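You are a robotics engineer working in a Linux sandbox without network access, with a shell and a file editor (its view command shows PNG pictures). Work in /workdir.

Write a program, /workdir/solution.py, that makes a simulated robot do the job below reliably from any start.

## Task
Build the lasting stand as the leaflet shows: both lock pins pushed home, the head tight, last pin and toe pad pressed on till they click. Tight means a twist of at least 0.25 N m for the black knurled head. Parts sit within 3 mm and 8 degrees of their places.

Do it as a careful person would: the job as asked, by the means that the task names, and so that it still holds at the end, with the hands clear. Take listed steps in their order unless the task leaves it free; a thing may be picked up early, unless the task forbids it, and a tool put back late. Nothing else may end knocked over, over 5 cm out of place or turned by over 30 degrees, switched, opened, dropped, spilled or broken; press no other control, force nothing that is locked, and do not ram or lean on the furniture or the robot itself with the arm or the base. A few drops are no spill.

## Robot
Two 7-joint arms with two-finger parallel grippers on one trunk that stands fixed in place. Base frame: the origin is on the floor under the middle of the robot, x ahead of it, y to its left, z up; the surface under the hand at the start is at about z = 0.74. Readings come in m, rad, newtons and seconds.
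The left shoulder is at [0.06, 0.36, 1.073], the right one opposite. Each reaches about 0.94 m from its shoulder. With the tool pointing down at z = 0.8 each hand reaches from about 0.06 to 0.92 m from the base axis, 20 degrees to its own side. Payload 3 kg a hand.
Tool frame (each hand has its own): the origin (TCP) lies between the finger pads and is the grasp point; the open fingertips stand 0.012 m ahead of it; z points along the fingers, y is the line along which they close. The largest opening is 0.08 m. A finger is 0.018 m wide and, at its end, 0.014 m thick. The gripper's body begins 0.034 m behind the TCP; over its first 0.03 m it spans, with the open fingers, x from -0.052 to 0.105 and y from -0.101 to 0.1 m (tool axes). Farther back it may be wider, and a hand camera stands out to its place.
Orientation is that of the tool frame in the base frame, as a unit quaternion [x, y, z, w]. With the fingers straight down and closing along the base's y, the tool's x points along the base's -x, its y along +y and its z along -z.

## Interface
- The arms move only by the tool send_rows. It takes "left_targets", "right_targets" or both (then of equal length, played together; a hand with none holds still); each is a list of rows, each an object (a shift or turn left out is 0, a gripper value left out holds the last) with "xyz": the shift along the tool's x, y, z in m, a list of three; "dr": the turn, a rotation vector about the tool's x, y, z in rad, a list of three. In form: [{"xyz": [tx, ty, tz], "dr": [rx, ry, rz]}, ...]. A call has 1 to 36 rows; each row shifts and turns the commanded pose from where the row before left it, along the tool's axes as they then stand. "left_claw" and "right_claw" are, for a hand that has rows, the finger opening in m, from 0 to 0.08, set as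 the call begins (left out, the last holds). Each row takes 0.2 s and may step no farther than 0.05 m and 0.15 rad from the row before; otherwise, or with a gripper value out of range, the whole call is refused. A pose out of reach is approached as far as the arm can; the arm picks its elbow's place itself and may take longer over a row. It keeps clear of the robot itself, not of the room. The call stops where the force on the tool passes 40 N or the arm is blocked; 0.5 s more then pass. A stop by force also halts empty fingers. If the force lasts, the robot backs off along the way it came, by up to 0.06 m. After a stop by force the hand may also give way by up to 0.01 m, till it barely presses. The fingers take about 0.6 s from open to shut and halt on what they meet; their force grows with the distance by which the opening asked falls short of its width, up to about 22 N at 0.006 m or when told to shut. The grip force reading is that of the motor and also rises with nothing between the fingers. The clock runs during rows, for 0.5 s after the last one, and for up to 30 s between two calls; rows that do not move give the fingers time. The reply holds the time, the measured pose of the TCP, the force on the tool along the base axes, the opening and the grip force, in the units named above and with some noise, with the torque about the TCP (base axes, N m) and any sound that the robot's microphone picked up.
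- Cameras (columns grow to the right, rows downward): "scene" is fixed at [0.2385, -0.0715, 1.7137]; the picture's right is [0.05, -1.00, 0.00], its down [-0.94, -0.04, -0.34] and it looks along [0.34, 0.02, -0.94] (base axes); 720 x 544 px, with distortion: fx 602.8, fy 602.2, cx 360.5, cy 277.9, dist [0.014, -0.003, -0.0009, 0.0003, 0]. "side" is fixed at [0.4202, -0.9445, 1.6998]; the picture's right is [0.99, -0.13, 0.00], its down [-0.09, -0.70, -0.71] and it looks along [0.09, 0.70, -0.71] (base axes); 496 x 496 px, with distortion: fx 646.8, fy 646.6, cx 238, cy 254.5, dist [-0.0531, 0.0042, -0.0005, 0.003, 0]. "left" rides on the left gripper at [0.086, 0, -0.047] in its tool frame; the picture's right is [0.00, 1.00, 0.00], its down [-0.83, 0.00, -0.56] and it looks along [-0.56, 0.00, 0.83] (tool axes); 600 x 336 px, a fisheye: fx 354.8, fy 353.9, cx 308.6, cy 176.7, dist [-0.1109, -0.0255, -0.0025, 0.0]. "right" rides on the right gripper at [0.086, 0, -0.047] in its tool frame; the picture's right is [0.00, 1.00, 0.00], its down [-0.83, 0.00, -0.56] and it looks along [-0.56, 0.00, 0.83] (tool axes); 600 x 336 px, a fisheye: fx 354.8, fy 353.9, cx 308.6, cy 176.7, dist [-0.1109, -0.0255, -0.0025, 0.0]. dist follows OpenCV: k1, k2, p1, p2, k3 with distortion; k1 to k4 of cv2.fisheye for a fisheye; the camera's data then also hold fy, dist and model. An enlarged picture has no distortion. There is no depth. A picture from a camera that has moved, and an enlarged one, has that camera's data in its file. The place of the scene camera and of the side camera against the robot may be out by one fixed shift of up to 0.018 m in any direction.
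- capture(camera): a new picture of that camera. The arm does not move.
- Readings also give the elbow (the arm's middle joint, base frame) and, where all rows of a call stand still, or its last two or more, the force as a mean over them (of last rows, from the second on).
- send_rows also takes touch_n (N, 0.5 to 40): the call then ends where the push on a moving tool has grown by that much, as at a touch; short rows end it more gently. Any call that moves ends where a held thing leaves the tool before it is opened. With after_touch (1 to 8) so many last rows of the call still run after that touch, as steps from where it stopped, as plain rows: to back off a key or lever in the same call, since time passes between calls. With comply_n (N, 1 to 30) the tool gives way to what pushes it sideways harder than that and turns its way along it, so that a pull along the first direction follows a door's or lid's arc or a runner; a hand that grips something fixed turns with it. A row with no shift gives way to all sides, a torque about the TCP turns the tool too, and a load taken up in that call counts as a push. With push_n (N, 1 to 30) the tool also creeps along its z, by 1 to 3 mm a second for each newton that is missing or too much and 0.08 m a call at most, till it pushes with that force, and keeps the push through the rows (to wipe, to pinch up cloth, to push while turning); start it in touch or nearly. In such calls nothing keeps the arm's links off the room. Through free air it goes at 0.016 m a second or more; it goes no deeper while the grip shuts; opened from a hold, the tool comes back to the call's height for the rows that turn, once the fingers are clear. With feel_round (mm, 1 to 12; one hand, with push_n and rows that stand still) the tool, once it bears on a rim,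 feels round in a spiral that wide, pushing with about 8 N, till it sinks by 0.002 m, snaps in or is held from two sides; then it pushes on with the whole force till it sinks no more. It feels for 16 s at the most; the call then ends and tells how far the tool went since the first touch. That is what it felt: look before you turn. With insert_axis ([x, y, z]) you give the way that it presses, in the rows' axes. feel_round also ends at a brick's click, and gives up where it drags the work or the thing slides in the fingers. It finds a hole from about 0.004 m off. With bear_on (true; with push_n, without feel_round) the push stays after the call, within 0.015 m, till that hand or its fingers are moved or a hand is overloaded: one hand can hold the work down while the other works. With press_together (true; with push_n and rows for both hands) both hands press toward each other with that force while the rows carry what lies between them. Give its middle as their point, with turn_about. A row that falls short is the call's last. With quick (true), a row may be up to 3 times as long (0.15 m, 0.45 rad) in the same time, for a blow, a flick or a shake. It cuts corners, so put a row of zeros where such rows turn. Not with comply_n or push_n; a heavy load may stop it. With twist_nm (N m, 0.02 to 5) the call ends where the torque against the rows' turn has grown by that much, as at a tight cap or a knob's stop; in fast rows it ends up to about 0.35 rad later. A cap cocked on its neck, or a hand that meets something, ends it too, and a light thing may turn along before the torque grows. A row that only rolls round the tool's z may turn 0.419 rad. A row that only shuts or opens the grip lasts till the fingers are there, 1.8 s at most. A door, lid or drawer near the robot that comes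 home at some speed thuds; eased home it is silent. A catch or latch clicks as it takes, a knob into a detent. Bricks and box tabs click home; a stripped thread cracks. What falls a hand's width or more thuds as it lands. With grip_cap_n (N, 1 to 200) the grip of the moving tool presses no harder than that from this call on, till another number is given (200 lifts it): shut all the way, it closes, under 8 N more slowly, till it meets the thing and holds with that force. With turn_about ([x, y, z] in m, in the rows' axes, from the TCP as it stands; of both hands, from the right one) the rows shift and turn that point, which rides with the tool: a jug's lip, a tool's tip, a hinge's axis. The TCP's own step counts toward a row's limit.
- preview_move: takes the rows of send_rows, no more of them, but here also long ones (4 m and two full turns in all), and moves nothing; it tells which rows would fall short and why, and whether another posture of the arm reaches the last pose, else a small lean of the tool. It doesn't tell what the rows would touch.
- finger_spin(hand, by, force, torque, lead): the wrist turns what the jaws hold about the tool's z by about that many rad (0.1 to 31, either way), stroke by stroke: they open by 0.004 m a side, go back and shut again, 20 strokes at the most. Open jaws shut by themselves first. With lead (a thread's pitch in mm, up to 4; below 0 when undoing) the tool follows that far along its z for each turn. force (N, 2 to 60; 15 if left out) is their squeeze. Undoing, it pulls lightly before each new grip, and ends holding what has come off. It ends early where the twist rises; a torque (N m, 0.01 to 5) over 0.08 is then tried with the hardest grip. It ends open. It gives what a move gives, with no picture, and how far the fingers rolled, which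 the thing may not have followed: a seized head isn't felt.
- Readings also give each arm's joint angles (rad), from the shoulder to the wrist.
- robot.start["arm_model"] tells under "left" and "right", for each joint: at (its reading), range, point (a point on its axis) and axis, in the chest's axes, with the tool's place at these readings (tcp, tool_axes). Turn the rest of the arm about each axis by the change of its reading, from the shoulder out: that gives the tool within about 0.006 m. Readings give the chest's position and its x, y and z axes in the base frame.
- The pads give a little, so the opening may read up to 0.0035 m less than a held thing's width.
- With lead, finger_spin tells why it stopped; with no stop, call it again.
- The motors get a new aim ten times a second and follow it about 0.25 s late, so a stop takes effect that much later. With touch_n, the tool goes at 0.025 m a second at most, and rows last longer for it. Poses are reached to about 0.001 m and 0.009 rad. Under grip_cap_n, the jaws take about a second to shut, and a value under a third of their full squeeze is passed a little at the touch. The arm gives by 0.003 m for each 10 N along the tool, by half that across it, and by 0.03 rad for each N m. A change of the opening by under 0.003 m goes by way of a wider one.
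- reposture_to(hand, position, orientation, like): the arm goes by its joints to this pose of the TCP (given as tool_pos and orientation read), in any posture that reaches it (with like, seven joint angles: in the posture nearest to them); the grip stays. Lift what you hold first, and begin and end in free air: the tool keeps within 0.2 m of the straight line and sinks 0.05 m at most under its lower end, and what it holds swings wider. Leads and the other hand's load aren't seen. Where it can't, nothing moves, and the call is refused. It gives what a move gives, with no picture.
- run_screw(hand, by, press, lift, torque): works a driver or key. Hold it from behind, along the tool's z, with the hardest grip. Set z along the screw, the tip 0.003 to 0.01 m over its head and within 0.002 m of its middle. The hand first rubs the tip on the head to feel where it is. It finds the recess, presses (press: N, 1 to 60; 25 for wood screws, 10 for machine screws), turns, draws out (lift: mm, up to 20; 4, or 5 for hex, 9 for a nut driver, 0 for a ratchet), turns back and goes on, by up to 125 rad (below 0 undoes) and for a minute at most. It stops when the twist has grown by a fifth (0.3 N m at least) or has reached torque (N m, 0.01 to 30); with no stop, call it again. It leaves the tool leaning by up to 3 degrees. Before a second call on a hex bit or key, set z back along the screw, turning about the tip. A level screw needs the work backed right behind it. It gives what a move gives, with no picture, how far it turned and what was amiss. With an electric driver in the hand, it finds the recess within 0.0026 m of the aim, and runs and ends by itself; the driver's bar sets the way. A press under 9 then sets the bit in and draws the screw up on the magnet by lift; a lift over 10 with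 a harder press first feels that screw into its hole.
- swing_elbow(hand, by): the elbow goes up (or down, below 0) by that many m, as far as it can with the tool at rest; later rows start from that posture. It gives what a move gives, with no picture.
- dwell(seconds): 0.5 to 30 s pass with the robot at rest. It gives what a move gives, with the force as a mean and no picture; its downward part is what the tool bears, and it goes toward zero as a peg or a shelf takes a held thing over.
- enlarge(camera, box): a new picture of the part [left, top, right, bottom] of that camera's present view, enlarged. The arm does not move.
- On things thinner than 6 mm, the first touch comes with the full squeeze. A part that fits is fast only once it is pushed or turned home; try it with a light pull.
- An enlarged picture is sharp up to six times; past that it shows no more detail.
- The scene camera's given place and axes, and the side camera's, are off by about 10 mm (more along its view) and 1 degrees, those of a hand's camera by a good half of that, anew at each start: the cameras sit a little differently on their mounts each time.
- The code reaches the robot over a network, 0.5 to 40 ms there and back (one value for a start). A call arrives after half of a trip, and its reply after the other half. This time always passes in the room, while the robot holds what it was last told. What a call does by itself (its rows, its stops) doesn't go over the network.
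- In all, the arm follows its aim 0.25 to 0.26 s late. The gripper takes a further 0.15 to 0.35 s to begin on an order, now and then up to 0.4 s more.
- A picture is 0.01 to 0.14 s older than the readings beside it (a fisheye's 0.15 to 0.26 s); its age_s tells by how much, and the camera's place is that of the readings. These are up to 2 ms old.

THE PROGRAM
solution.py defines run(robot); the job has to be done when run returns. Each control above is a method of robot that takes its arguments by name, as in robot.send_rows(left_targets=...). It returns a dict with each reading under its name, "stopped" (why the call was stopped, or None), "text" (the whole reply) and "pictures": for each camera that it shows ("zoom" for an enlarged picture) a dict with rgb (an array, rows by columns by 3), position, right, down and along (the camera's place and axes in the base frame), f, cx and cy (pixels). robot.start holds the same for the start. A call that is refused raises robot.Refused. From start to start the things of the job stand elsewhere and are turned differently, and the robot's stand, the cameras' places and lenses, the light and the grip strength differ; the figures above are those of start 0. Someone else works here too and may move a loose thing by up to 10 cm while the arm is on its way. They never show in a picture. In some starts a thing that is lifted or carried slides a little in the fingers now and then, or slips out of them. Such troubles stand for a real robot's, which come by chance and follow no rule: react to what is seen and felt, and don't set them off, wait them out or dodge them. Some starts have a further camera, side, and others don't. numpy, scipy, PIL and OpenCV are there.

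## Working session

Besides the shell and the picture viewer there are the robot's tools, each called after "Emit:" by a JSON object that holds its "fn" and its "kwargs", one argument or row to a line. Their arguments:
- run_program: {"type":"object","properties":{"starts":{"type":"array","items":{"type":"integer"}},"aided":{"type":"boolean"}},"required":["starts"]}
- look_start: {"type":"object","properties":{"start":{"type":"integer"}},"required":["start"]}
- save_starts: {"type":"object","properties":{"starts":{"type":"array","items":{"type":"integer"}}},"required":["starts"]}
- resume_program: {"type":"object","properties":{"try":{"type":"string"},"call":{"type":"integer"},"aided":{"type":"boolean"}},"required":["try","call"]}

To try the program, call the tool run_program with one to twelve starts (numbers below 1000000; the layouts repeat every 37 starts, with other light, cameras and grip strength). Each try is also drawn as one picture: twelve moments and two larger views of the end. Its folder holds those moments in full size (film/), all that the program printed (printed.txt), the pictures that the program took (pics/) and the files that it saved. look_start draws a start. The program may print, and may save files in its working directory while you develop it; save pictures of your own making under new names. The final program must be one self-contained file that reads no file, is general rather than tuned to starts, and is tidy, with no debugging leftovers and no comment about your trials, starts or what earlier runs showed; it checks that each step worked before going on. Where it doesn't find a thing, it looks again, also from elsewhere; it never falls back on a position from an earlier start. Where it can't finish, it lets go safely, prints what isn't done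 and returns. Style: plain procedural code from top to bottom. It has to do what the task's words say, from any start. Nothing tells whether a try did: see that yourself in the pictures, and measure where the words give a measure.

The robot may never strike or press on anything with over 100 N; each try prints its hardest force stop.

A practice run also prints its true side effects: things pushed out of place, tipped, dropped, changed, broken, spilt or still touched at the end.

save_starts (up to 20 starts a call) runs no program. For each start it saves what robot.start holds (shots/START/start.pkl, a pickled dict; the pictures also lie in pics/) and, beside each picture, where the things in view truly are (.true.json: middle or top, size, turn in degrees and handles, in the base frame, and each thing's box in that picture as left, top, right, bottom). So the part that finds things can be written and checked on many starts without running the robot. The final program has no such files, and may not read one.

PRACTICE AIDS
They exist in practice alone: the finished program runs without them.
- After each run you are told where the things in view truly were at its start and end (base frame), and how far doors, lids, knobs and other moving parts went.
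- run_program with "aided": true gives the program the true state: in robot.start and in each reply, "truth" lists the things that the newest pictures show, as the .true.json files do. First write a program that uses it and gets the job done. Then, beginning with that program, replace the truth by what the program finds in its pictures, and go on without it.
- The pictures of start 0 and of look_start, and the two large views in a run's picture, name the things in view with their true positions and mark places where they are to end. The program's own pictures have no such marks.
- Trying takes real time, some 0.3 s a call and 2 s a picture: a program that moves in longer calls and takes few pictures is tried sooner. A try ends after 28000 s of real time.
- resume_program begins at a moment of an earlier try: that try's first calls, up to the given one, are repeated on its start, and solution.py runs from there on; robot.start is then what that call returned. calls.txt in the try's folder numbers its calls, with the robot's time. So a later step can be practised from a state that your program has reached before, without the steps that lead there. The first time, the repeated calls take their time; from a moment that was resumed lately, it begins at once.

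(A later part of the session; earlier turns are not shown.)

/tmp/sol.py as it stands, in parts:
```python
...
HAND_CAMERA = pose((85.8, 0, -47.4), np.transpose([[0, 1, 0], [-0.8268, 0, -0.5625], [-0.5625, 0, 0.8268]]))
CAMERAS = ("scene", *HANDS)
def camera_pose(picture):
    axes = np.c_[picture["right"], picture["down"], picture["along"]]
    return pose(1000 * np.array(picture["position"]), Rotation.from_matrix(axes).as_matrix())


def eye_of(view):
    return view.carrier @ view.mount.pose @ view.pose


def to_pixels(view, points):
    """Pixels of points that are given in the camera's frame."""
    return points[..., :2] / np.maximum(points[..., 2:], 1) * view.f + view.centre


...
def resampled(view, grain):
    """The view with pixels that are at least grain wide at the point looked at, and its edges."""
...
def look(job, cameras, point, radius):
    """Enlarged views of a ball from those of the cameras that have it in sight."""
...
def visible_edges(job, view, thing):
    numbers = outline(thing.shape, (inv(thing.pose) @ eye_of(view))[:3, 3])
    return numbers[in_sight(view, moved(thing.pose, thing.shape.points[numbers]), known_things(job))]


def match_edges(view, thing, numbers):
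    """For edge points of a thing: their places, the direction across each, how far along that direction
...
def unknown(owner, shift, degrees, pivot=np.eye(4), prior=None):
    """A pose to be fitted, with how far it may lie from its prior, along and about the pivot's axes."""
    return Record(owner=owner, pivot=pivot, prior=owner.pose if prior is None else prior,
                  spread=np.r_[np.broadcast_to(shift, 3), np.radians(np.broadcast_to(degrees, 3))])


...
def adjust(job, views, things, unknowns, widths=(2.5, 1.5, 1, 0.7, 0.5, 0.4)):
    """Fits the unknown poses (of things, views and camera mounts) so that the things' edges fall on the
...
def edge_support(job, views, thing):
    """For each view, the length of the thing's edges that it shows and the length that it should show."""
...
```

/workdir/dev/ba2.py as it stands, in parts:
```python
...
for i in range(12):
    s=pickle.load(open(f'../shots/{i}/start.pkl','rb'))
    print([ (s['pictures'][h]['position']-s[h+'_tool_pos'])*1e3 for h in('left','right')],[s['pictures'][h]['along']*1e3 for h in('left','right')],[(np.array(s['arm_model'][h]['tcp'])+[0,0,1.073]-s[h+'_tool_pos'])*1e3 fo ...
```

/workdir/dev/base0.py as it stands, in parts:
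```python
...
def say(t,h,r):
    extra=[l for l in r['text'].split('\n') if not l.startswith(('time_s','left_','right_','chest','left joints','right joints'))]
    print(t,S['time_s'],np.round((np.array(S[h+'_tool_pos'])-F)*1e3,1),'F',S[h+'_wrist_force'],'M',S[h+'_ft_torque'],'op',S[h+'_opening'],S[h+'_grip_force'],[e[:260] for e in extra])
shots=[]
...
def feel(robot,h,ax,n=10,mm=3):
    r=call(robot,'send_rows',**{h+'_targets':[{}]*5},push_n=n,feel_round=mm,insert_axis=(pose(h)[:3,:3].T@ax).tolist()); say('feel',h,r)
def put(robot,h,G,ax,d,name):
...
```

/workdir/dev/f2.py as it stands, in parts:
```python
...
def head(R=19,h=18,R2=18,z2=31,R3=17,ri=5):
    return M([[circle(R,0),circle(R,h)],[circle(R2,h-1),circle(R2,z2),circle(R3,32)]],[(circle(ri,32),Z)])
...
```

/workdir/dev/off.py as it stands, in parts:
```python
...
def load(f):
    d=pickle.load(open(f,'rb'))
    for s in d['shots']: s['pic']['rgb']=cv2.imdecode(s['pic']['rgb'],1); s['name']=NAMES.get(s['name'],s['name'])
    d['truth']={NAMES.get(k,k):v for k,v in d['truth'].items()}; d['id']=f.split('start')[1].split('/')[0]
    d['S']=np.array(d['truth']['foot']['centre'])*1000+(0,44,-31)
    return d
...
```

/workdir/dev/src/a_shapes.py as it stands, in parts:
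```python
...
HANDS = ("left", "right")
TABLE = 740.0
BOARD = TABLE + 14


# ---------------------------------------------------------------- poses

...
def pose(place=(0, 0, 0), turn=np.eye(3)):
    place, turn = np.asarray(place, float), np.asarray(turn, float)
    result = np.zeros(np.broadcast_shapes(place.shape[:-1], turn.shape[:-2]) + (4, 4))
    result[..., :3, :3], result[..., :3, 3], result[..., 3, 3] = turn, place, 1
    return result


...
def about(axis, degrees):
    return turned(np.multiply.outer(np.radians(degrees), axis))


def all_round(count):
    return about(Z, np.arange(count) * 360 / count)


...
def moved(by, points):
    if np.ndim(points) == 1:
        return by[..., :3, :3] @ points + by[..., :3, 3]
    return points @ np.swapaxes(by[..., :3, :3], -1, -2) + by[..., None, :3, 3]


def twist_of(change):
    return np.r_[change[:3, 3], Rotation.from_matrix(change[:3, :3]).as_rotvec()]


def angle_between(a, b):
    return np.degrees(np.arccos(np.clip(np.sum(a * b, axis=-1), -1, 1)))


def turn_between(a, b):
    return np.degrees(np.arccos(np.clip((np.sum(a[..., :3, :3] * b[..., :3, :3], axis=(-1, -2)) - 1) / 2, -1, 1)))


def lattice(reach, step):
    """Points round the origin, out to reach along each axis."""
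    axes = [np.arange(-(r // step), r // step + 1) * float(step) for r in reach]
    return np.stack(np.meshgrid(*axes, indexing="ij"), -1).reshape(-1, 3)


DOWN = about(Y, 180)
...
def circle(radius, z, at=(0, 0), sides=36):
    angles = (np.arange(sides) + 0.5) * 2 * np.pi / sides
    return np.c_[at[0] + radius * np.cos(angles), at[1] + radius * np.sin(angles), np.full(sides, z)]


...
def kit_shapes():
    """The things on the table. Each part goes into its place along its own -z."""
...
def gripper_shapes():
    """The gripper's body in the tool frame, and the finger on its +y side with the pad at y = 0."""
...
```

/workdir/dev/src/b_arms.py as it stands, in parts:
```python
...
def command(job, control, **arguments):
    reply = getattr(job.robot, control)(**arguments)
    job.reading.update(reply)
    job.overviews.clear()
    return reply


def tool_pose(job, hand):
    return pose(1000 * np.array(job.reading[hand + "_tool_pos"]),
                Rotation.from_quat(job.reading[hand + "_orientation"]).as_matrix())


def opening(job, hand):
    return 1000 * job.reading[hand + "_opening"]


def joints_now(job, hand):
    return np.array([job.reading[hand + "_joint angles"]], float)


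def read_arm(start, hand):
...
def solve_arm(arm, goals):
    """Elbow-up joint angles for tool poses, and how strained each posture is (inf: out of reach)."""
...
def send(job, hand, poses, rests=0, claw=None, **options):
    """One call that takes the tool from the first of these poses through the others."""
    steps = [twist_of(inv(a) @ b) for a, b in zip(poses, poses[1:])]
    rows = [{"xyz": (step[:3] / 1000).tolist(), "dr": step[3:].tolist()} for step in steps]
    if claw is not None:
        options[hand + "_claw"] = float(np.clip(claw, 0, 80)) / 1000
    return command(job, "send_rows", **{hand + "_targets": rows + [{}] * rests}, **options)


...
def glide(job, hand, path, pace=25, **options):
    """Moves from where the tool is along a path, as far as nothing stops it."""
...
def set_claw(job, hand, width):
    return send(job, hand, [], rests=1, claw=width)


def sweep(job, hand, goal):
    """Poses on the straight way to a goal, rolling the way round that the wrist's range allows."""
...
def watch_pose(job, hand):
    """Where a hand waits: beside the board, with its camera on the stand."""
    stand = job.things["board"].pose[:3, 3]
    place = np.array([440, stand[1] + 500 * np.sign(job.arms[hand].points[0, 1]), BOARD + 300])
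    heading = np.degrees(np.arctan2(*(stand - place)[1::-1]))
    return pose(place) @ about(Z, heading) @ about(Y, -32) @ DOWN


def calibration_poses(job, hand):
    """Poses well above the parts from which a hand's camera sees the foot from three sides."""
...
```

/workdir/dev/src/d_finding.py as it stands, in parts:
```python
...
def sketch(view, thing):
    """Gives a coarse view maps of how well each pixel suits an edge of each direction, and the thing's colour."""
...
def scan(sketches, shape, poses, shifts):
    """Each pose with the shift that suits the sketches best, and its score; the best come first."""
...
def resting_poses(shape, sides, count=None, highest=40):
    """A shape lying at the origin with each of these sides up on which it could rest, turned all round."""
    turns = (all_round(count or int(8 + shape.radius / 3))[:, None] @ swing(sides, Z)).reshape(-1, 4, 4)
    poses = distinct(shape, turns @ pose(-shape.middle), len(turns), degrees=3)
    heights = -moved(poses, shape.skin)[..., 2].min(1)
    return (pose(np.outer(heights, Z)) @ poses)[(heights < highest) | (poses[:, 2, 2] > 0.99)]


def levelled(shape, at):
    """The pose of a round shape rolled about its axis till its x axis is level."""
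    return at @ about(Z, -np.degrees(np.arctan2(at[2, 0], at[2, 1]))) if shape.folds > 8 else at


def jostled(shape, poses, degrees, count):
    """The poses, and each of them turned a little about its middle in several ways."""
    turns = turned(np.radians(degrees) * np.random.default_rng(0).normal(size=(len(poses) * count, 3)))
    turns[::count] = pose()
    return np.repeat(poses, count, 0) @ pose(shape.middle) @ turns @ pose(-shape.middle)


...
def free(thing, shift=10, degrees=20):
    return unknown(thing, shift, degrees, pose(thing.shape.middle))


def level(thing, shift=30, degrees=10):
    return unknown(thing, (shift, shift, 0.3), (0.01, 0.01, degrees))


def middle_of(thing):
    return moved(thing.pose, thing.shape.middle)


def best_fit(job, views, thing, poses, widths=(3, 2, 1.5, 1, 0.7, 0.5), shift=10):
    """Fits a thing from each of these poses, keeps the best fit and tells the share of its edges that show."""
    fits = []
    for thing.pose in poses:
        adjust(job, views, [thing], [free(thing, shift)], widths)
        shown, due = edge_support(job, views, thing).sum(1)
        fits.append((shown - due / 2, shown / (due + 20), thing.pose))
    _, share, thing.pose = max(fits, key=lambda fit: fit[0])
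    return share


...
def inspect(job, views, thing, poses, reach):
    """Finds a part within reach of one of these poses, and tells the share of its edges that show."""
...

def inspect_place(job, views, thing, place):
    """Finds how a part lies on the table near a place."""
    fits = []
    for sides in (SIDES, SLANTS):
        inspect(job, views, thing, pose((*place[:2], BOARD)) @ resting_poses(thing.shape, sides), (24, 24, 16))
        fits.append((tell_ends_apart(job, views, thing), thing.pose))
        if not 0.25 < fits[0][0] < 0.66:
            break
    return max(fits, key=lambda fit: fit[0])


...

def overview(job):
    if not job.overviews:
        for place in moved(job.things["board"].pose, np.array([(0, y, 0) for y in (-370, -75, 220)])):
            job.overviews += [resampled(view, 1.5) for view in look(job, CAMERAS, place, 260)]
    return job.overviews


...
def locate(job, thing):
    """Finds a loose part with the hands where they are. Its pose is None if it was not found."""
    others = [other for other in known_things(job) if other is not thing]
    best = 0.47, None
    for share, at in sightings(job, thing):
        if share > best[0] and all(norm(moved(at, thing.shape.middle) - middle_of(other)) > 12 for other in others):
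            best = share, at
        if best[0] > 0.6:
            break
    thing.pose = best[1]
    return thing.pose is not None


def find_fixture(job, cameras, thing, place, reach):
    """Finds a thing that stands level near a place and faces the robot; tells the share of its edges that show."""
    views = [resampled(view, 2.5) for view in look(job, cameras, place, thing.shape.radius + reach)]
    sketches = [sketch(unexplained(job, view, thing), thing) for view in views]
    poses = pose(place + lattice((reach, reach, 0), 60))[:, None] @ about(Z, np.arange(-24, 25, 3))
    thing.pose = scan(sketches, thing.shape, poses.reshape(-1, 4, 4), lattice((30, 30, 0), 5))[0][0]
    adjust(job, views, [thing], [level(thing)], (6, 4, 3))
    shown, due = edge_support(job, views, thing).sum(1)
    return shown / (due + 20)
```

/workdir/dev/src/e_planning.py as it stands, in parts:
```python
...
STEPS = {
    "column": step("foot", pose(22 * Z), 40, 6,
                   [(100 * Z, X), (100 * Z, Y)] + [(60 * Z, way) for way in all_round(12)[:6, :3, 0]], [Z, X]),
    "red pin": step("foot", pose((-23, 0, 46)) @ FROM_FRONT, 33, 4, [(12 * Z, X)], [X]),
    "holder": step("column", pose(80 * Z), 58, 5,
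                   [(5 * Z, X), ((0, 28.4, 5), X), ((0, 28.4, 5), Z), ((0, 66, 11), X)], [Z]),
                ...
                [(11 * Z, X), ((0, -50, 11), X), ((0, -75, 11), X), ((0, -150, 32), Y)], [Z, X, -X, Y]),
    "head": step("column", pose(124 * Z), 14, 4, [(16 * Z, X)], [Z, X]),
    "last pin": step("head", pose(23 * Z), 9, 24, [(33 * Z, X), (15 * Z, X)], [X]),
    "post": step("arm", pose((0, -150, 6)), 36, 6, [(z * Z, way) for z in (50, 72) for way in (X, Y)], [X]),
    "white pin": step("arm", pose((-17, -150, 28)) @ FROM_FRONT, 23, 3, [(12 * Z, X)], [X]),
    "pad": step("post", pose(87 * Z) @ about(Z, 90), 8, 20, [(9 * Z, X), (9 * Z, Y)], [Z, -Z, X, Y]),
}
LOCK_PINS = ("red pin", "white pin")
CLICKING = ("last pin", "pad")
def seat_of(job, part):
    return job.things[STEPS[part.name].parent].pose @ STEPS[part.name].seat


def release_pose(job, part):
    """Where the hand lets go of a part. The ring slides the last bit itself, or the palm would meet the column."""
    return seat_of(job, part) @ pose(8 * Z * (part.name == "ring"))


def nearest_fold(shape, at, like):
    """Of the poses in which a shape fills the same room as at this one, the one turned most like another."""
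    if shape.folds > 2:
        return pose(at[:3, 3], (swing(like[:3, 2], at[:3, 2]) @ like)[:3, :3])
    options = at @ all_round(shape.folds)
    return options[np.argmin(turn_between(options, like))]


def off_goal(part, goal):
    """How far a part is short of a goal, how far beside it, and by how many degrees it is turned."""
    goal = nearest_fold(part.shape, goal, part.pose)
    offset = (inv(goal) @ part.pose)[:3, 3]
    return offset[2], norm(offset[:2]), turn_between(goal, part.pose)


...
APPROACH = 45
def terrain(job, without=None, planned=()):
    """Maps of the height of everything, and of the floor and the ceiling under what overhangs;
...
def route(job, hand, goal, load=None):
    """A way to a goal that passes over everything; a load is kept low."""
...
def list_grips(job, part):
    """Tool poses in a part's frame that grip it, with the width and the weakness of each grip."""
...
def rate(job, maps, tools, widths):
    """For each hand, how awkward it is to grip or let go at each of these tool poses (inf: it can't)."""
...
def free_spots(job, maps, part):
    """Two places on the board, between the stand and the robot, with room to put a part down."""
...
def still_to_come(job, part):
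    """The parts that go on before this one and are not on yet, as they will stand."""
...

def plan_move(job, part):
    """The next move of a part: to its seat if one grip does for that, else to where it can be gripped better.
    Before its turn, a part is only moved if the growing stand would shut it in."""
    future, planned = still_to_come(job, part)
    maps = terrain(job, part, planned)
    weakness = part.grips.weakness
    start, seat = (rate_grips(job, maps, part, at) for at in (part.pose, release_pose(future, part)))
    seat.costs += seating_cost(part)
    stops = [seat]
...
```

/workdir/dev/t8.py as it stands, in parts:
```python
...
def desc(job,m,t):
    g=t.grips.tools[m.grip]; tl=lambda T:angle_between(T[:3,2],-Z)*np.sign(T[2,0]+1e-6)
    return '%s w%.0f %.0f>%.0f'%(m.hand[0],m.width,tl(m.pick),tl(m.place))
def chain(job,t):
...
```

```bash
cd /workdir/dev; export OMP_NUM_THREADS=1 OPENBLAS_NUM_THREADS=1; grep -h -o "heard[^|]\{0,60\}" ../runs/01[5-8]*/printed.txt | sort | uniq -c | head -5; head -c 600 ../runs/020_start5/calls.txt; python3 - <<'E'
s=open('src/e_planning.py').read()
s=s.replace('''    """Where the hand lets go of a part. The ring slides the last bit itself, or the palm would meet the column."""
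    return seat_of(job, part) @ pose(8 * Z * (part.name == "ring"))''','''    """How far a part is pushed. The head stops on its thread, and the ring slides the last bit by itself,
    because the palm would meet the column."""
    return seat_of(job, part) @ pose(Z * {"ring": 8, "head": 10}.get(part.name, 0))''').replace("pose(124 * Z), 14, 4,","pose(124 * Z), 4, 4,")
s=s.replace('''    offset = (inv(goal) @ part.pose)[:3, 3]
    return offset[2], norm(offset[:2]), turn_between(goal, part.pose)''','''    offset, tip = inv(goal) @ part.pose, Z * part.shape.skin[:, 2].min()
    return offset[2, 3], norm(moved(offset, tip)[:2]), turn_between(goal, part.pose)''').replace("how far beside it,","how far its tip is beside it,")
s=s.replace("9, 24, [","9, 5, [").replace("8, 20, [","8, 5, [")
open('src/e_planning.py','w').write(s)
E
cat > src/f_handling.py <<'E'


# ---------------------------------------------------------------- handling parts

def travel(job, hand, goal, load=None, **options):
    reply = glide(job, hand, route(job, hand, goal, load), 25 if load else 42, rests=2, **options)
    return not reply["stopped"] and norm((tool_pose(job, hand) - goal)[:3, 3]) < 15


def park(job, hand):
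    return any(travel(job, hand, watch_pose(job, hand)) for _ in range(3))


def let_go(job, hand, claw):
    set_claw(job, hand, max(claw, opening(job, hand) + 7))
    glide(job, hand, [tool_pose(job, hand) @ pose(-APPROACH * Z)], 8)


def holds(job, hand, part):
    """Whether the fingers still hold the part; if so, its pose follows the tool."""
    part.pose = tool_pose(job, hand) @ part.grip
    return opening(job, hand) > 3


def pick_up(job, part, move):
    """Grips a part, after a last look at it from close by."""
    hand, planned = move.hand, part.pose
    if not travel(job, hand, move.pick @ pose(-APPROACH * Z), claw=move.claws[0]):
        return False
    share = best_fit(job, look(job, HANDS, middle_of(part), part.shape.radius + 15), part, [planned])
    goal = nearest_fold(part.shape, part.pose, planned) if part.shape.folds > 8 else part.pose
    goal = goal @ inv(planned) @ move.pick
    if share < 0.4 or norm((goal - move.pick)[:3, 3]) > 6 or turn_between(goal, move.pick) > 12:
        return False
    glide(job, hand, [goal @ pose(-APPROACH * Z), goal], 5, touch_n=6)
    if norm((tool_pose(job, hand) - goal)[:3, 3]) < 4:
        set_claw(job, hand, 0)
        if -4.5 < opening(job, hand) - move.width < 2.5:
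            part.grip = inv(goal) @ part.pose
            return True
    let_go(job, hand, move.claws[0])
    return False


def measure_held(job, hand, part, parent=None):
    """Sees how a part sits in the fingers, and in the same pictures how its parent stands."""
    if not holds(job, hand, part):
        return False
    expected = part.pose
    views = look(job, HANDS, (expected[:3, 3] + middle_of(part)) / 2 - 15 * Z, 50 + part.shape.radius / 2)
    share = best_fit(job, views, part, [expected])
    if share < 0.6:
        fitted = part.pose
        inspect(job, views, part, jostled(part.shape, expected[None], 10, 30), (16, 16, 16))
        share = best_fit(job, views, part, [fitted, part.pose], (0.7, 0.5))
    if share < 0.35:
        part.pose = expected
        return False
    if parent:
        refit(job, views, parent)
        adjust(job, views, [part, parent], [free(part, 1, 2), free(parent, 0.3, 0.3), *map(wobble, views)], (0.7, 0.5))
    part.grip = inv(tool_pose(job, hand)) @ part.pose
    return True


def put_down(job, hand, part, goal, claw):
    """Sets a held part down on the board, till it is felt to touch."""
    if travel(job, hand, pose(20 * Z) @ goal @ inv(part.grip), part):
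        if measure_held(job, hand, part):
            goal = nearest_fold(part.shape, goal, part.pose)
        if holds(job, hand, part):
            tool = goal @ inv(part.grip)
            glide(job, hand, [pose(15 * Z) @ tool, pose(3 * Z) @ tool], 4, touch_n=5)
            glide(job, hand, [pose(-8 * Z) @ tool], 0.8, touch_n=3)
    holds(job, hand, part)
    let_go(job, hand, claw)


def put_aside(job, hand, part):
    """Sets a held part down on a free spot, in the easiest way that its present grip allows."""
    maps, tool = terrain(job, part), tool_pose(job, hand)
    spot = free_spots(job, maps, part)[0]
    goals = pose(spot) @ resting_poses(part.shape, STEPS[part.name].sides, 12)
    goals = (goals[:, None] @ all_round(part.shape.folds)).reshape(-1, 4, 4)
    costs = rate(job, maps, goals @ inv(part.grip), np.full(len(goals), opening(job, hand)))[HANDS.index(hand)]
    goal = goals[np.argmin(costs)]
    if np.isinf(costs.min()):
        lowest = moved(tool @ part.grip, part.shape.skin)[:, 2].min()
        goal = pose(spot - (*middle_of(part)[:2], lowest)) @ tool @ part.grip
    put_down(job, hand, part, goal, 0)


def feel_for_hole(job, hand, way):
    axis = (way @ tool_pose(job, hand)[:3, :3]).tolist()
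    return send(job, hand, [], rests=6, push_n=8, feel_round=3, insert_axis=axis)


def push(job, hand, part, goal, short, pace, force):
    """Pushes a held part toward a goal till it is so far short of it, or till that force is felt."""
    reply = glide(job, hand, [goal @ pose(short * Z) @ inv(part.grip)], pace, touch_n=force)
    part.fast |= part.name in CLICKING and "snap" in reply["text"]
    return reply["stopped"]


def slide_home(job, hand, part):
    """Lines a held part up with its parent and pushes it on, looking again after each move."""
    step, parent = STEPS[part.name], job.things[STEPS[part.name].parent]
    pushes, corrections, touching = 0, 0, False
    while pushes < 5 and measure_held(job, hand, part, parent):
        goal = nearest_fold(part.shape, release_pose(job, part), part.pose)
        short, beside, turn = off_goal(part, goal)
        entered = short < step.depth - 1.8 and beside < 6
        if touching and short < 1.2 and (part.fast or part.name not in CLICKING):
            return True
        if turn > 30:
            return False
        lined_up = beside < 0.4 + 0.1 * corrections and turn < 1 + 0.3 * corrections and short < step.depth + 8
        if touching and not entered and pushes % 2 == 0:
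            part.fast |= "snap" in feel_for_hole(job, hand, -goal[:3, 2])["text"]
        elif not entered and (touching or not lined_up) and corrections < 5:
            gap = step.depth + 4
            path = pose(max(gap - short, 0) * goal[:3, 2]) @ part.pose, goal @ pose(gap * Z)
            glide(job, hand, path @ inv(part.grip), 4, rests=2, touch_n=8)
            corrections, touching = corrections + 1, False
            continue
        elif part.name == "ring":
            push(job, hand, part, goal, 0, 2, step.force + 3 * pushes)
        elif part.name in CLICKING and entered:
            push(job, hand, part, goal, -12, 0.6, 20 + 2 * pushes)
        elif short < 5 or not push(job, hand, part, goal, 3, 1.5, step.force + 1 + 2 * pushes):
            push(job, hand, part, goal, -8, 0.6, step.force + 2 * pushes)
        pushes, corrections, touching = pushes + 1, 0, True
    return False


def is_engaged(job, part):
    short, beside, turn = off_goal(part, release_pose(job, part))
    return -14 < short < STEPS[part.name].depth - 1 and beside < 6 and turn < 15


def tighten(job, hand, head):
    """Screws the head down, centring the fingers on the column before each run of strokes."""
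    column = job.things["column"]
    set_claw(job, hand, 48)
    for _ in range(6):
        on_axis = seat_of(job, head) @ pose(Z * (off_goal(head, seat_of(job, head))[0] + 19)) @ DOWN
        glide(job, hand, [nearest_fold(head.shape, on_axis, tool_pose(job, hand))], 3, touch_n=8)
        reply = command(job, "finger_spin", hand=hand, by=31, force=20, torque=0.4, lead=1.5)
        views = look(job, HANDS, middle_of(head) - 30 * Z, 80)
        if best_fit(job, views, head, [head.pose, pose(-4 * Z) @ head.pose]) < 0.3 or not is_engaged(job, head):
            return
        refit(job, views, column)
        if "torque asked" in str(reply["stopped"]):
            head.fast = off_goal(head, seat_of(job, head))[0] < 2
            return


def carry_out(job, part, move):
    """Makes one move of a part and takes the hand back to where it waits."""
    hand, in_place = move.hand, move.seating and is_engaged(job, part)
    goal, part.fast = move.place @ inv(move.pick) @ part.pose, False
    if pick_up(job, part, move):
        if not in_place:
            glide(job, hand, [pose(28 * Z) @ tool_pose(job, hand)], 5)
        over_seat = goal @ pose(Z * (STEPS[part.name].depth + 16)) @ inv(part.grip)
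        if not holds(job, hand, part):
            pass
        elif not move.seating:
            put_down(job, hand, part, goal, move.claws[1])
        elif (in_place or travel(job, hand, over_seat, part)) and slide_home(job, hand, part):
            if part.name == "head":
                tighten(job, hand, part)
            let_go(job, hand, move.claws[1])
        elif holds(job, hand, part) and not is_engaged(job, part):
            glide(job, hand, [pose(12 * goal[:3, 2]) @ tool_pose(job, hand)], 4)
            put_aside(job, hand, part)
        else:
            let_go(job, hand, move.claws[1])
    park(job, hand)
E
cat > src/g_job.py <<'E'


# ---------------------------------------------------------------- the job

def prepare(robot):
    start = robot.start
    body, finger = gripper_shapes()
    mounts = {hand: Record(pose=HAND_CAMERA) for hand in HANDS}
    mounts["scene"] = Record(pose=camera_pose(start["pictures"]["scene"]))
    things = {name: Record(name=name, shape=shape, pose=None, seated=False, fast=False)
              for name, shape in kit_shapes().items()}
    job = Record(robot=robot, reading=dict(start), overviews=[], things=things, mounts=mounts, body=body,
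                 finger=finger, arms={hand: read_arm(start, hand) for hand in HANDS})
    for name in STEPS:
        things[name].grips = list_grips(job, things[name])
    return job


def find_foot(job):
    """Finds the foot anywhere in front of the robot, with whichever camera shows it."""
    return any(find_fixture(job, [camera], job.things["foot"], WORK_PLACE, 240) > 0.55 for camera in CAMERAS)


def calibrate(job):
    """Finds the foot and the board, and from views of them how each camera really sits on its mount."""
    foot, board = job.things["foot"], job.things["board"]
    for hand in HANDS:
        glide(job, hand, sweep(job, hand, watch_pose(job, hand)), 42, rests=2)
    if not find_foot(job):
        return False
    place, views, board.pose = middle_of(foot), [], pose(foot.pose[:3, 3])
    for hand in HANDS:
        for goal in calibration_poses(job, hand):
            glide(job, hand, sweep(job, hand, goal), 42, rests=2)
            views += look(job, [hand], place, 125)
        glide(job, hand, sweep(job, hand, watch_pose(job, hand)), 42, rests=2)
    views += look(job, CAMERAS, place, 135)
    for view in views:
        seen = Record(name="foot", shape=foot.shape)
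        coarse = sketch(resampled(view, 2), foot)
        seen.pose = scan([coarse], foot.shape, foot.pose @ about(Z, [-3, 0, 3]), lattice((45, 45, 0), 3))[0][0]
        view.pose = inv(eye_of(view)) @ foot.pose @ inv(seen.pose) @ eye_of(view)
        adjust(job, [view], [foot], [unknown(view, 10, 1)], (5, 3, 2, 1.5, 1, 0.7, 0.5))
    unknowns = [level(foot), unknown(job.mounts["scene"], 15, 1), *(unknown(job.mounts[h], 6, 0.5) for h in HANDS)]
    board.pose = None
    adjust(job, views, [foot], [*unknowns, *map(wobble, views)], (1, 1, 0.7, 0.5))
    find_fixture(job, CAMERAS, board, foot.pose[:3, 3], 60)
    views += [view for tile in table_tiles(job) for view in look(job, ["scene"], tile, 260)]
    adjust(job, views, [foot, board], [*unknowns, level(board), *map(wobble, views)], (1.5, 1, 0.7, 0.5))
    job.things["label"].pose = board.pose
    return share_shown(job, views, foot) > 0.6


def find_neighbour(job, thing):
    """Finds the leaflet behind the board, or the tray of heels to its right."""
    place = {"leaflet": (300, 60, TABLE - BOARD), "tray": (200, -570, TABLE - BOARD)}[thing.name]
    find_fixture(job, CAMERAS, thing, moved(job.things["board"].pose, np.array(place)), 60)


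def search(job, part):
    """Finds a part; if it doesn't show from where the hands wait, they look from above the board."""
    found = locate(job, part)
    for hand in HANDS:
        for x in (-120, 0):
            if not found:
                side = np.sign(job.arms[hand].points[0, 1])
                above = job.things["board"].pose @ pose((x, side * 220 - 45, 330))
                travel(job, hand, above @ about(Y, -25) @ DOWN)
                found = locate(job, part)
                park(job, hand)
    return found


def take_stock(job):
    """Finds everything on the table; the post and the last pin are looked for in the rack's holes first."""
    things = job.things
    for name in ("leaflet", "tray"):
        find_neighbour(job, things[name])
    for name in ("post", "last pin", "arm", "holder", "red pin", "ring", "column", "pad", "head", "white pin"):
        if name in RACK_HOLES:
            things[name].pose = things["board"].pose @ pose(RACK_HOLES[name])
        locate(job, things[name])
    return all([things[name].pose is not None or search(job, things[name]) for name in STEPS])


def review(job):
    """Sees whether everything still is where it was, and finds again what is not."""
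    foot = job.things["foot"]
    built = [thing for thing in job.things.values() if thing.seated]
    views, before = look(job, CAMERAS, moved(foot.pose, np.array([0, -50, 80])), 160), foot.pose
    if refit(job, views, foot) < 0.4:
        find_fixture(job, CAMERAS, foot, before[:3, 3], 120)
        views = look(job, CAMERAS, moved(foot.pose, np.array([0, -50, 80])), 160)
    for part in built:
        part.pose = foot.pose @ inv(before) @ part.pose
    for part in built:
        refit(job, views, part)
    views = [view for tile in table_tiles(job) for view in look(job, ["scene"], tile, 260)]
    for name in ("leaflet", "tray", *STEPS):
        thing = job.things[name]
        if not thing.seated and thing.pose is not None and share_shown(job, views, thing) < 0.3:
            (locate if name in STEPS else find_neighbour)(job, thing)


def is_home(job, part):
    """Looks closely whether a part sits in its seat, and is fast if it has to be."""
    if not is_engaged(job, part):
        return False
    views = look(job, CAMERAS, part.pose[:3, 3], 50 + part.shape.radius / 2)
    refit(job, views, job.things[STEPS[part.name].parent])
    seen = refit(job, views, part) > 0.35
    short, beside, turn = off_goal(part, seat_of(job, part))
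    fast = part.fast or part.name not in ("head", *CLICKING)
    return seen and fast and short < (1.3 if part.name in LOCK_PINS else 2.8) and beside < 3 and turn < 7


def fit_part(job, part):
    """Brings a part into its seat, in as many moves as that takes."""
    part.seated = is_home(job, part)
    for _ in range(10):
        if part.seated:
            break
        review(job)
        move = search(job, part) and plan_move(job, part)
        if not move:
            break
        carry_out(job, part, move)
        part.seated = search(job, part) and is_home(job, part)
    return part.seated


def make_room(job):
    """Moves parts to the front that could not be reached once the stand is in the way."""
    for name in list(STEPS)[1:]:
        part = job.things[name]
        for _ in range(4):
            move = plan_move(job, part)
            if not move:
                break
            carry_out(job, part, move)
            if not search(job, part):
                break


def run(robot):
    job = prepare(robot)
    if calibrate(job) and take_stock(job):
        make_room(job)
        all(fit_part(job, job.things[name]) for name in (*STEPS, *LOCK_PINS))
    missing = [name for name in STEPS if not job.things[name].seated]
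    print("Not done: " + ", ".join(missing) if missing else "The stand is built.")
E
python3 - <<'E'
s=open('src/d_finding.py').read()
s=s.replace('''def overview(job):
    if not job.overviews:
        for place in moved(job.things["board"].pose, np.array([(0, y, 0) for y in (-370, -75, 220)])):''','''def table_tiles(job):
    return moved(job.things["board"].pose, np.array([(0, y, 0) for y in (-370, -75, 220)]))


def overview(job):
    if not job.overviews:
        for place in table_tiles(job):''')
s=s.replace('''    shown, due = edge_support(job, views, thing).sum(1)
    return shown / (due + 20)
''','''    return share_shown(job, views, thing)
''')
s=s.replace('''def best_fit''','''def share_shown(job, views, thing):
    shown, due = edge_support(job, views, thing).sum(1)
    return shown / (due + 20)


def refit(job, views, thing):
    """Follows a thing that may have shifted a little, if enough of it shows."""
    before = thing.pose
    adjust(job, views, [thing], [level(thing) if thing.name == "foot" else free(thing, 2, 2)], (3, 2, 1, 0.7, 0.5))
    share = share_shown(job, views, thing)
    if share < 0.3:
        thing.pose = before
    return share


def best_fit''')
s=s.replace('''    thing.pose = best[1]
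    return thing.pose is not None''','''    thing.pose = best[1]
    if thing.pose is None:
        return False
    if thing.name == "ring" and thing.pose[2, 2] < 0:
        thing.pose = thing.pose @ pose(2 * thing.shape.middle) @ about(X, 180)
    thing.pose = levelled(thing.shape, thing.pose)
    return True''')
open('src/d_finding.py','w').write(s)
s=open('src/a_shapes.py').read()
s=s.replace("BOARD = TABLE + 14\n",'BOARD = TABLE + 14\nWORK_PLACE = np.array([650, 50, BOARD])\nRACK_HOLES = {"post": (65, -245, 0), "last pin": (65, -345, 11)}\n')
open('src/a_shapes.py','w').write(s)
s=open('src/b_arms.py').read()
s=s.replace('''    stand = job.things["board"].pose[:3, 3]
''','''    board = job.things["board"]
    stand = WORK_PLACE if board.pose is None else board.pose[:3, 3]
''')
open('src/b_arms.py','w').write(s)
E
cat > debug.py <<'E'


# ================================================================ debug
import pickle, time, sys, os
np.set_printoptions(precision=1, suppress=True, linewidth=200)
_L=open('log.txt','w'); _J=[None]; _t0=time.time(); _N=[0]; _LV=[None]
def _log(*a):
    j=_J[0]; _L.write('%5.0f '%(j.reading['time_s'] if j else 0)+' '.join(('%.2f'%x if isinstance(x,float) else str(x)) for x in a)+'\n'); _L.flush()
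def _wrap(name,after,before=None):
    f=globals()[name]
    def g(*a,**k):
        if before: before(*a,**k)
        r=f(*a,**k); after(r,*a,**k); return r
    globals()[name]=g
def _rel(job,t): return 'none' if t.pose is None else '%s z%s'%((middle_of(t)-job.things['board'].pose[:3,3]).round().astype(int),t.pose[2,:3])
def _draw(job,views,things,tag):
    ims=[]
    for v in views:
        k=480/max(v.rgb.shape); im=np.zeros((480,480,3),np.uint8); a=cv2.resize(v.rgb,None,fx=k,fy=k,interpolation=cv2.INTER_CUBIC)[:480,:480]; im[:a.shape[0],:a.shape[1]]=a
        for t in things:
            if t is None or t.pose is None: continue
            p,_,m,u,l=match_edges(v,t,visible_edges(job,v,t))
            for q,e in zip(to_pixels(v,moved(inv(eye_of(v)),p)),u): cv2.circle(im,tuple(np.round(((q+.5)*k-.5)*16).astype(int).tolist()),6,(0,255,0) if e<max(.6,v.grain) else (255,0,255),-1,cv2.LINE_AA,4)
        ims.append(im)
    if ims: cv2.imwrite('v_%04d_%s.jpg'%(job.reading['time_s'],tag.replace(' ','')),np.hstack(ims)[...,::-1],[1,85])
def _state(job): return dict(things={n:(t.pose,t.seated,t.fast) for n,t in job.things.items()},mounts={k:m.pose for k,m in job.mounts.items()},reading={k:v for k,v in job.reading.items() if k.startswith(HANDS+('time',))})
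def _cmd(r,job,control,**k):
    h=k.get('hand') or ('left' if 'left_targets' in k else 'right'); heard=[l for l in r['text'].split('\n') if 'heard' in l]
    if r['stopped'] or heard or control!='send_rows' or 'feel_round' in k: _log('    ',control[:6],h[0],k.get('touch_n',''),str(r['stopped'])[:(28 if 'touch_n' in k else 150)],*heard,'F',np.array(r[h+'_wrist_force']),'op %.1f'%opening(job,h),r.get('fingers rolled',''))
_wrap('command',_cmd)
_wrap('prepare',lambda r,*a:_J.__setitem__(0,r))
_wrap('look',lambda r,*a:_LV.__setitem__(0,r))
_wrap('calibrate',lambda r,job:_log('calibrate',r,job.things['foot'].pose[:3,3],job.things['board'].pose[:3,3]))
_wrap('find_fixture',lambda r,job,c,t,*a:_log('fixture',t.name,r,t.pose[:2,3]))
_wrap('inspect_place',lambda r,job,v,t,p:(r[0]<.6) and (_log('   inspect',t.name,r[0],(p-job.things['board'].pose[:3,3]).round()),_N.__setitem__(0,_N[0]+1),_draw(job,v,[t],'insp%d'%_N[0]+t.name)))
def _loc(r,job,t):
    _log('locate',t.name,_rel(job,t),share_shown(job,_LV[0],t) if r else '')
    if job.overviews and job.reading['time_s']>90 or not r:
        for v in job.overviews: v.png=cv2.imencode('.png',v.rgb)[1]
        pickle.dump((_state(job),[{k:x for k,x in vars(v).items() if k in('camera','carrier','pose','png','f','centre','point','grain')} for v in job.overviews]),open('ov_%04d_%s.pkl'%(job.reading['time_s'],t.name.replace(' ','')),'wb')); _draw(job,_LV[0],[t],'found'+t.name)
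_wrap('locate',_loc)
def _plan(m,job,t):
    tl=lambda T:angle_between(T[:3,2],-Z)*np.sign(T[2,0]+1e-6)
    if m: _log('PLAN',t.name,m.hand,'seat' if m.seating else 'DOWN',t.grips.tools[m.grip][:3,3],'w%.0f %.0f>%.0f'%(m.width,tl(m.pick),tl(m.place)),m.claws-m.width)
    elif not still_to_come(job,t)[1]: _log('NO PLAN',t.name)
_wrap('plan_move',_plan,lambda job,t:pickle.dump(_state(job),open('st_%04d.pkl'%job.reading['time_s'],'wb')))
def _trav(r,job,h,goal,*a,**k):
    d=(joints_now(job,h)-solve_arm(job.arms[h],goal[None])[0])[0]
    if not r or abs(d).max()>.6 and goal[2,3]<1040: _log('   travel',r,h,(tool_pose(job,h)-goal)[:3,3],'joints',joints_now(job,h)[0],'dev',d)
_wrap('travel',_trav)
_wrap('pick_up',lambda r,job,t,m:(_log('  pick',r,share_shown(job,_LV[0],t),'op',opening(job,m.hand)),r or _draw(job,_LV[0],[t],'pick'+t.name)))
_G=[None]
def _meas(r,job,h,t,p=None):
    if opening(job,h)<=3: return _log('  LOST',t.name)
    e=twist_of(t.grip@inv(_G[0])); _log('  held' if r else '  HELD?','sh',share_shown(job,_LV[0],t),share_shown(job,_LV[0],p) if p else '','slid',e[:3],np.degrees(e[3:]),'off',np.array(off_goal(t,release_pose(job,t))) if p else ''); _draw(job,_LV[0],[t,p],t.name)
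_wrap('measure_held',_meas,lambda job,h,t,p=None:_G.__setitem__(0,t.grip))
_wrap('slide_home',lambda r,job,h,t:r or _log('  SLIDE FAILED',t.name))
_wrap('put_aside',lambda r,job,h,t:_log('  PUT ASIDE',t.name))
_wrap('is_home',lambda r,job,t:is_engaged(job,t) and (_log('HOME' if r else 'NOT HOME',t.name,np.array(off_goal(t,seat_of(job,t))),share_shown(job,_LV[0],t),t.fast,'real %.0f'%(time.time()-_t0)),_draw(job,_LV[0],[t,job.things[STEPS[t.name].parent]],'home'+t.name)))
_run=run
RESUME=None
def run(robot):
    if not RESUME:
        pickle.dump(dict(robot.start),open('start.pkl','wb')); return _run(robot)
    now=dict(robot.start); robot.start.update(pickle.load(open(os.path.dirname(RESUME)+'/start.pkl','rb'))); job=prepare(robot); job.reading.update(now); s=pickle.load(open(RESUME,'rb'))
    for n,v in s['things'].items(): t=job.things[n]; t.pose,t.seated,t.fast=v
    for k,p in s['mounts'].items(): job.mounts[k].pose=p
    all(fit_part(job, job.things[name]) for name in [n for n in STEPS if not job.things[n].seated]+list(LOCK_PINS))
E
cat > mk.sh <<'E'
#!/bin/bash
cd /workdir/dev
if [ "$1" = final ]; then cat src/*.py > ../solution.py; else cat src/*.py debug.py > ../solution.py; fi
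if [ -n "$1" ] && [ "$1" != final ]; then sed -i "s#^RESUME=None#RESUME='/workdir/runs/$1'#" ../solution.py; fi
python3 -m py_compile ../solution.py; python3 -m pyflakes ../solution.py 2>/dev/null | head; rm -rf ../__pycache__
E
chmod +x mk.sh; ./mk.sh; wc -l src/*
```

```text
      1 heard: snap', 'stops so far: 1, the hardest at 42 N', 'stopped in
      1 heard: snap']
1 3.4 s send_rows
2 6.7 s send_rows
3 6.7 s enlarge
4 10.7 s send_rows
5 10.7 s enlarge
6 14.2 s send_rows
7 14.3 s enlarge
8 17.6 s send_rows
9 17.6 s enlarge
10 22.0 s send_rows
11 25.1 s send_rows
12 25.1 s enlarge
13 28.7 s send_rows
14 28.7 s enlarge
15 32.0 s send_rows
16 32.1 s enlarge
17 36.6 s send_rows
18 36.7 s enlarge
19 36.7 s enlarge
20 36.7 s enlarge
21 36.8 s enlarge
22 36.8 s enlarge
23 36.9 s enlarge
24 36.9 s enlarge
25 37.0 s enlarge
26 37.0 s enlarge
27 37.0 s enlarge
28 37.1 s enlarge
29 37.1 s enlarge
30 37.1 s enlarge
31 37.2 s enlarge
32 37.2 s enlarge
33 37.3 s enlarg  223 src/a_shapes.py
  154 src/b_arms.py
  196 src/c_seeing.py
  267 src/d_finding.py
  257 src/e_planning.py
  179 src/f_handling.py
  151 src/g_job.py
 1427 total
```

Emit:
{"fn": "run_program", "kwargs": {
  "starts": [111,112]
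}}

```text
start 111: the program crashed; ended at 44 s after 23 calls; force stops 0; side effects: none; picture: runs/021_start111/film.png
truly, at the start (base frame, m): steel column middle [0.467, 0.146, 0.823], turned 48.0 degrees; red lock pin middle [0.525, -0.22, 0.765], turned -90.0 degrees; yellow tack holder middle [0.601, 0.175, 0.765], turned 82.0 degrees; brass height ring middle [0.472, 0.282, 0.76], turned -149.0 degrees; blue toe arm middle [0.474, -0.007, 0.775], turned -74.0 degrees; square toe post middle [0.69, -0.23, 0.801], turned -90.0 degrees; white lock pin middle [0.52, -0.29, 0.765], turned -90.0 degrees; black knurled head middle [0.628, -0.218, 0.77], turned -131.0 degrees; steel last pin middle [0.69, -0.33, 0.792], turned -90.0 degrees; rubber toe pad middle [0.55, -0.376, 0.763], turned 124.0 degrees; green cast foot middle [0.625, -0.029, 0.785], turned -90.0 degrees; stand leaflet middle [0.938, 0.101, 0.873], turned -79.0 degrees; stand kit board middle [0.605, -0.03, 0.759], turned -90.0 degrees; black heel top piece middle [0.708, -0.457, 0.759], turned 0.0 degrees; left-foot cork filler middle [0.814, -0.456, 0.757], turned 0.0 degrees
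truly, at the end (base frame, m): steel column middle [0.467, 0.146, 0.823], turned 48.0 degrees; red lock pin middle [0.525, -0.22, 0.765], turned -90.0 degrees; yellow tack holder middle [0.601, 0.175, 0.765], turned 82.0 degrees; brass height ring middle [0.472, 0.282, 0.76], turned -149.0 degrees; blue toe arm middle [0.474, -0.007, 0.775], turned -74.0 degrees; square toe post middle [0.69, -0.23, 0.801], turned -90.0 degrees; white lock pin middle [0.52, -0.29, 0.765], turned -90.0 degrees; black knurled head middle [0.628, -0.218, 0.77], turned -131.0 degrees; steel last pin middle [0.69, -0.33, 0.792], turned -90.0 degrees; rubber toe pad middle [0.55, -0.376, 0.763], turned 124.0 degrees; orange heel lift middle [0.703, -0.538, 0.758], turned 0.0 degrees; black heel top piece middle [0.708, -0.457, 0.759], turned 0.0 degrees
Traceback (most recent call last):
  File "solution.py", line 1491, in run
    pickle.dump(dict(robot.start),open('start.pkl','wb')); return _run(robot)
                                                                  ~~~~^^^^^^^
  File "solution.py", line 1423, in run
    if calibrate(job) and take_stock(job):
       ~~~~~~~~~^^^^^
  File "solution.py", line 1440, in g
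    r=f(*a,**k); after(r,*a,**k); return r
  File "solution.py", line 1323, in calibrate
    find_fixture(job, CAMERAS, board, foot.pose[:3, 3], 60)
    ~~~~~~~~~~~~^^^^^^^^^^^^^^^^^^^^^^^^^^^^^^^^^^^^^^^^^^^
  File "solution.py", line 1440, in g
    r=f(*a,**k); after(r,*a,**k); return r
  File "solution.py", line 836, in find_fixture
    sketches = [sketch(unexplained(job, view, thing), thing) for view in views]
                ~~~~~~^^^^^^^^^^^^^^^^^^^^^^^^^^^^^^^^^^^^^^
  File "solution.py", line 611, in sketch
    view.maps = np.pad([*maps, 0.5 * colour_likeness(view, thing)], ((0, 0), (MARGIN, MARGIN), (MARGIN, MARGIN)))
                                     ~~~~~~~~~~~~~~~^^^^^^^^^^^^^
  File "solution.py", line 597, in colour_likeness
    usual, spread = np.float32(COLOURS[thing.name])
                               ~~~~~~~^^^^^^^^^^^^
KeyError: 'board'

start 112: the program crashed; ended at 45 s after 23 calls; force stops 0; side effects: none; picture: runs/021_start112/film.png
truly, at the start (base frame, m): steel column middle [0.543, 0.239, 0.823], turned -29.0 degrees; red lock pin middle [0.525, -0.12, 0.765], turned -90.0 degrees; yellow tack holder middle [0.575, 0.35, 0.765], turned -47.0 degrees; brass height ring middle [0.717, 0.424, 0.76], turned 155.0 degrees; blue toe arm middle [0.504, 0.089, 0.775], turned 75.0 degrees; square toe post middle [0.69, -0.13, 0.801], turned -90.0 degrees; white lock pin middle [0.52, -0.19, 0.765], turned -90.0 degrees; black knurled head middle [0.778, -0.078, 0.756], turned -66.0 degrees; steel last pin middle [0.69, -0.23, 0.792], turned -90.0 degrees; rubber toe pad middle [0.489, -0.248, 0.763], turned -71.0 degrees; green cast foot middle [0.625, 0.071, 0.785], turned -90.0 degrees; black heel top piece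 middle [0.707, -0.357, 0.759], turned 0.0 degrees; stand kit board middle [0.605, 0.07, 0.759], turned -90.0 degrees; stand leaflet middle [0.878, 0.208, 0.873], turned -90.0 degrees; left-foot cork filler middle [0.814, -0.356, 0.757], turned 0.0 degrees; orange heel lift middle [0.703, -0.438, 0.758], turned 0.0 degrees
truly, at the end (base frame, m): steel column middle [0.543, 0.239, 0.823], turned -29.0 degrees; red lock pin middle [0.525, -0.12, 0.765], turned -90.0 degrees; yellow tack holder middle [0.575, 0.35, 0.765], turned -47.0 degrees; brass height ring middle [0.717, 0.424, 0.76], turned 155.0 degrees; blue toe arm middle [0.504, 0.089, 0.775], turned 75.0 degrees; square toe post middle [0.69, -0.13, 0.801], turned -90.0 degrees; white lock pin middle [0.52, -0.19, 0.765], turned -90.0 degrees; black knurled head middle [0.778, -0.078, 0.756], turned -66.0 degrees; steel last pin middle [0.69, -0.23, 0.792], turned -90.0 degrees; rubber toe pad middle [0.489, -0.248, 0.763], turned -71.0 degrees; orange heel lift middle [0.703, -0.438, 0.758], turned 0.0 degrees; black heel top piece middle [0.707, -0.357, 0.759], turned 0.0 degrees
Traceback (most recent call last):
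  File "solution.py", line 1491, in run
    pickle.dump(dict(robot.start),open('start.pkl','wb')); return _run(robot)
                                                                  ~~~~^^^^^^^
  File "solution.py", line 1423, in run
    if calibrate(job) and take_stock(job):
       ~~~~~~~~~^^^^^
  File "solution.py", line 1440, in g
    r=f(*a,**k); after(r,*a,**k); return r
  File "solution.py", line 1323, in calibrate
    find_fixture(job, CAMERAS, board, foot.pose[:3, 3], 60)
    ~~~~~~~~~~~~^^^^^^^^^^^^^^^^^^^^^^^^^^^^^^^^^^^^^^^^^^^
  File "solution.py", line 1440, in g
    r=f(*a,**k); after(r,*a,**k); return r
  File "solution.py", line 836, in find_fixture
    sketches = [sketch(unexplained(job, view, thing), thing) for view in views]
                ~~~~~~^^^^^^^^^^^^^^^^^^^^^^^^^^^^^^^^^^^^^^
  File "solution.py", line 611, in sketch
    view.maps = np.pad([*maps, 0.5 * colour_likeness(view, thing)], ((0, 0), (MARGIN, MARGIN), (MARGIN, MARGIN)))
                                     ~~~~~~~~~~~~~~~^^^^^^^^^^^^^
  File "solution.py", line 597, in colour_likeness
    usual, spread = np.float32(COLOURS[thing.name])
                               ~~~~~~~^^^^^^^^^^^^
KeyError: 'board'
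```

```bash
cd /workdir/dev; python3 - <<'E'
s=open('src/g_job.py').read()
s=s.replace('''    find_fixture(job, CAMERAS, board, foot.pose[:3, 3], 60)
    views += [view for tile in table_tiles(job) for view in look(job, ["scene"], tile, 260)]
''','''    board.pose = foot.pose
    views += [view for tile in table_tiles(job) for view in look(job, ["scene"], tile, 260)]
    adjust(job, views, [board], [level(board)], (6, 3, 2))
''')
open('src/g_job.py','w').write(s)
s=open('debug.py').read()
s=s.replace("def run(robot):\n    if not RESUME:","def run(robot):\n    try: _go(robot)\n    except Exception as e:\n        import traceback; t='CRASH %r '%e+' < '.join('%s:%d'%(f.name,f.lineno) for f in traceback.extract_tb(e.__traceback__)[::-1] if f.name!='g'); _log(t); print(t)\ndef _go(robot):\n    if not RESUME:")
open('debug.py','w').write(s)
E
./mk.sh
```

```text
(no output)
```

Emit:
{"fn": "run_program", "kwargs": {
  "starts": [111]
}}

```text
start 111: the program ran to its end; ended at 220 s after 214 calls; force stops 1, the hardest at 40 N; side effects: none; picture: runs/022_start111/film.png
truly, at the start (base frame, m): steel column middle [0.467, 0.146, 0.823], turned 48.0 degrees; red lock pin middle [0.525, -0.22, 0.765], turned -90.0 degrees; yellow tack holder middle [0.601, 0.175, 0.765], turned 82.0 degrees; brass height ring middle [0.472, 0.282, 0.76], turned -149.0 degrees; blue toe arm middle [0.474, -0.007, 0.775], turned -74.0 degrees; square toe post middle [0.69, -0.23, 0.801], turned -90.0 degrees; white lock pin middle [0.52, -0.29, 0.765], turned -90.0 degrees; black knurled head middle [0.628, -0.218, 0.77], turned -131.0 degrees; steel last pin middle [0.69, -0.33, 0.792], turned -90.0 degrees; rubber toe pad middle [0.55, -0.376,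 0.763], turned 124.0 degrees; green cast foot middle [0.625, -0.029, 0.785], turned -90.0 degrees; stand leaflet middle [0.938, 0.101, 0.873], turned -79.0 degrees; stand kit board middle [0.605, -0.03, 0.759], turned -90.0 degrees; black heel top piece middle [0.708, -0.457, 0.759], turned 0.0 degrees; left-foot cork filler middle [0.814, -0.456, 0.757], turned 0.0 degrees
truly, at the end (base frame, m): steel column middle [0.615, 0.028, 0.845], turned 66.0 degrees; red lock pin middle [0.59, 0.039, 0.799], turned -113.0 degrees; yellow tack holder middle [0.488, 0.097, 0.771], turned 112.0 degrees; brass height ring middle [0.472, 0.282, 0.76], turned -149.0 degrees; blue toe arm middle [0.473, -0.007, 0.775], turned -73.0 degrees; square toe post middle [0.69, -0.23, 0.801], turned -90.0 degrees; white lock pin middle [0.52, -0.29, 0.765], turned -90.0 degrees; black knurled head middle [0.628, -0.218, 0.77], turned -131.0 degrees; steel last pin middle [0.69, -0.33, 0.792], turned -90.0 degrees; rubber toe pad middle [0.55, -0.376, 0.763], turned 124.0 degrees; orange heel lift middle [0.703, -0.538, 0.758], turned 0.0 degrees; black heel top piece middle [0.708, -0.457, 0.759], turned 0.0 degrees
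Not done: holder, ring, arm, head, last pin, post, white pin, pad
```

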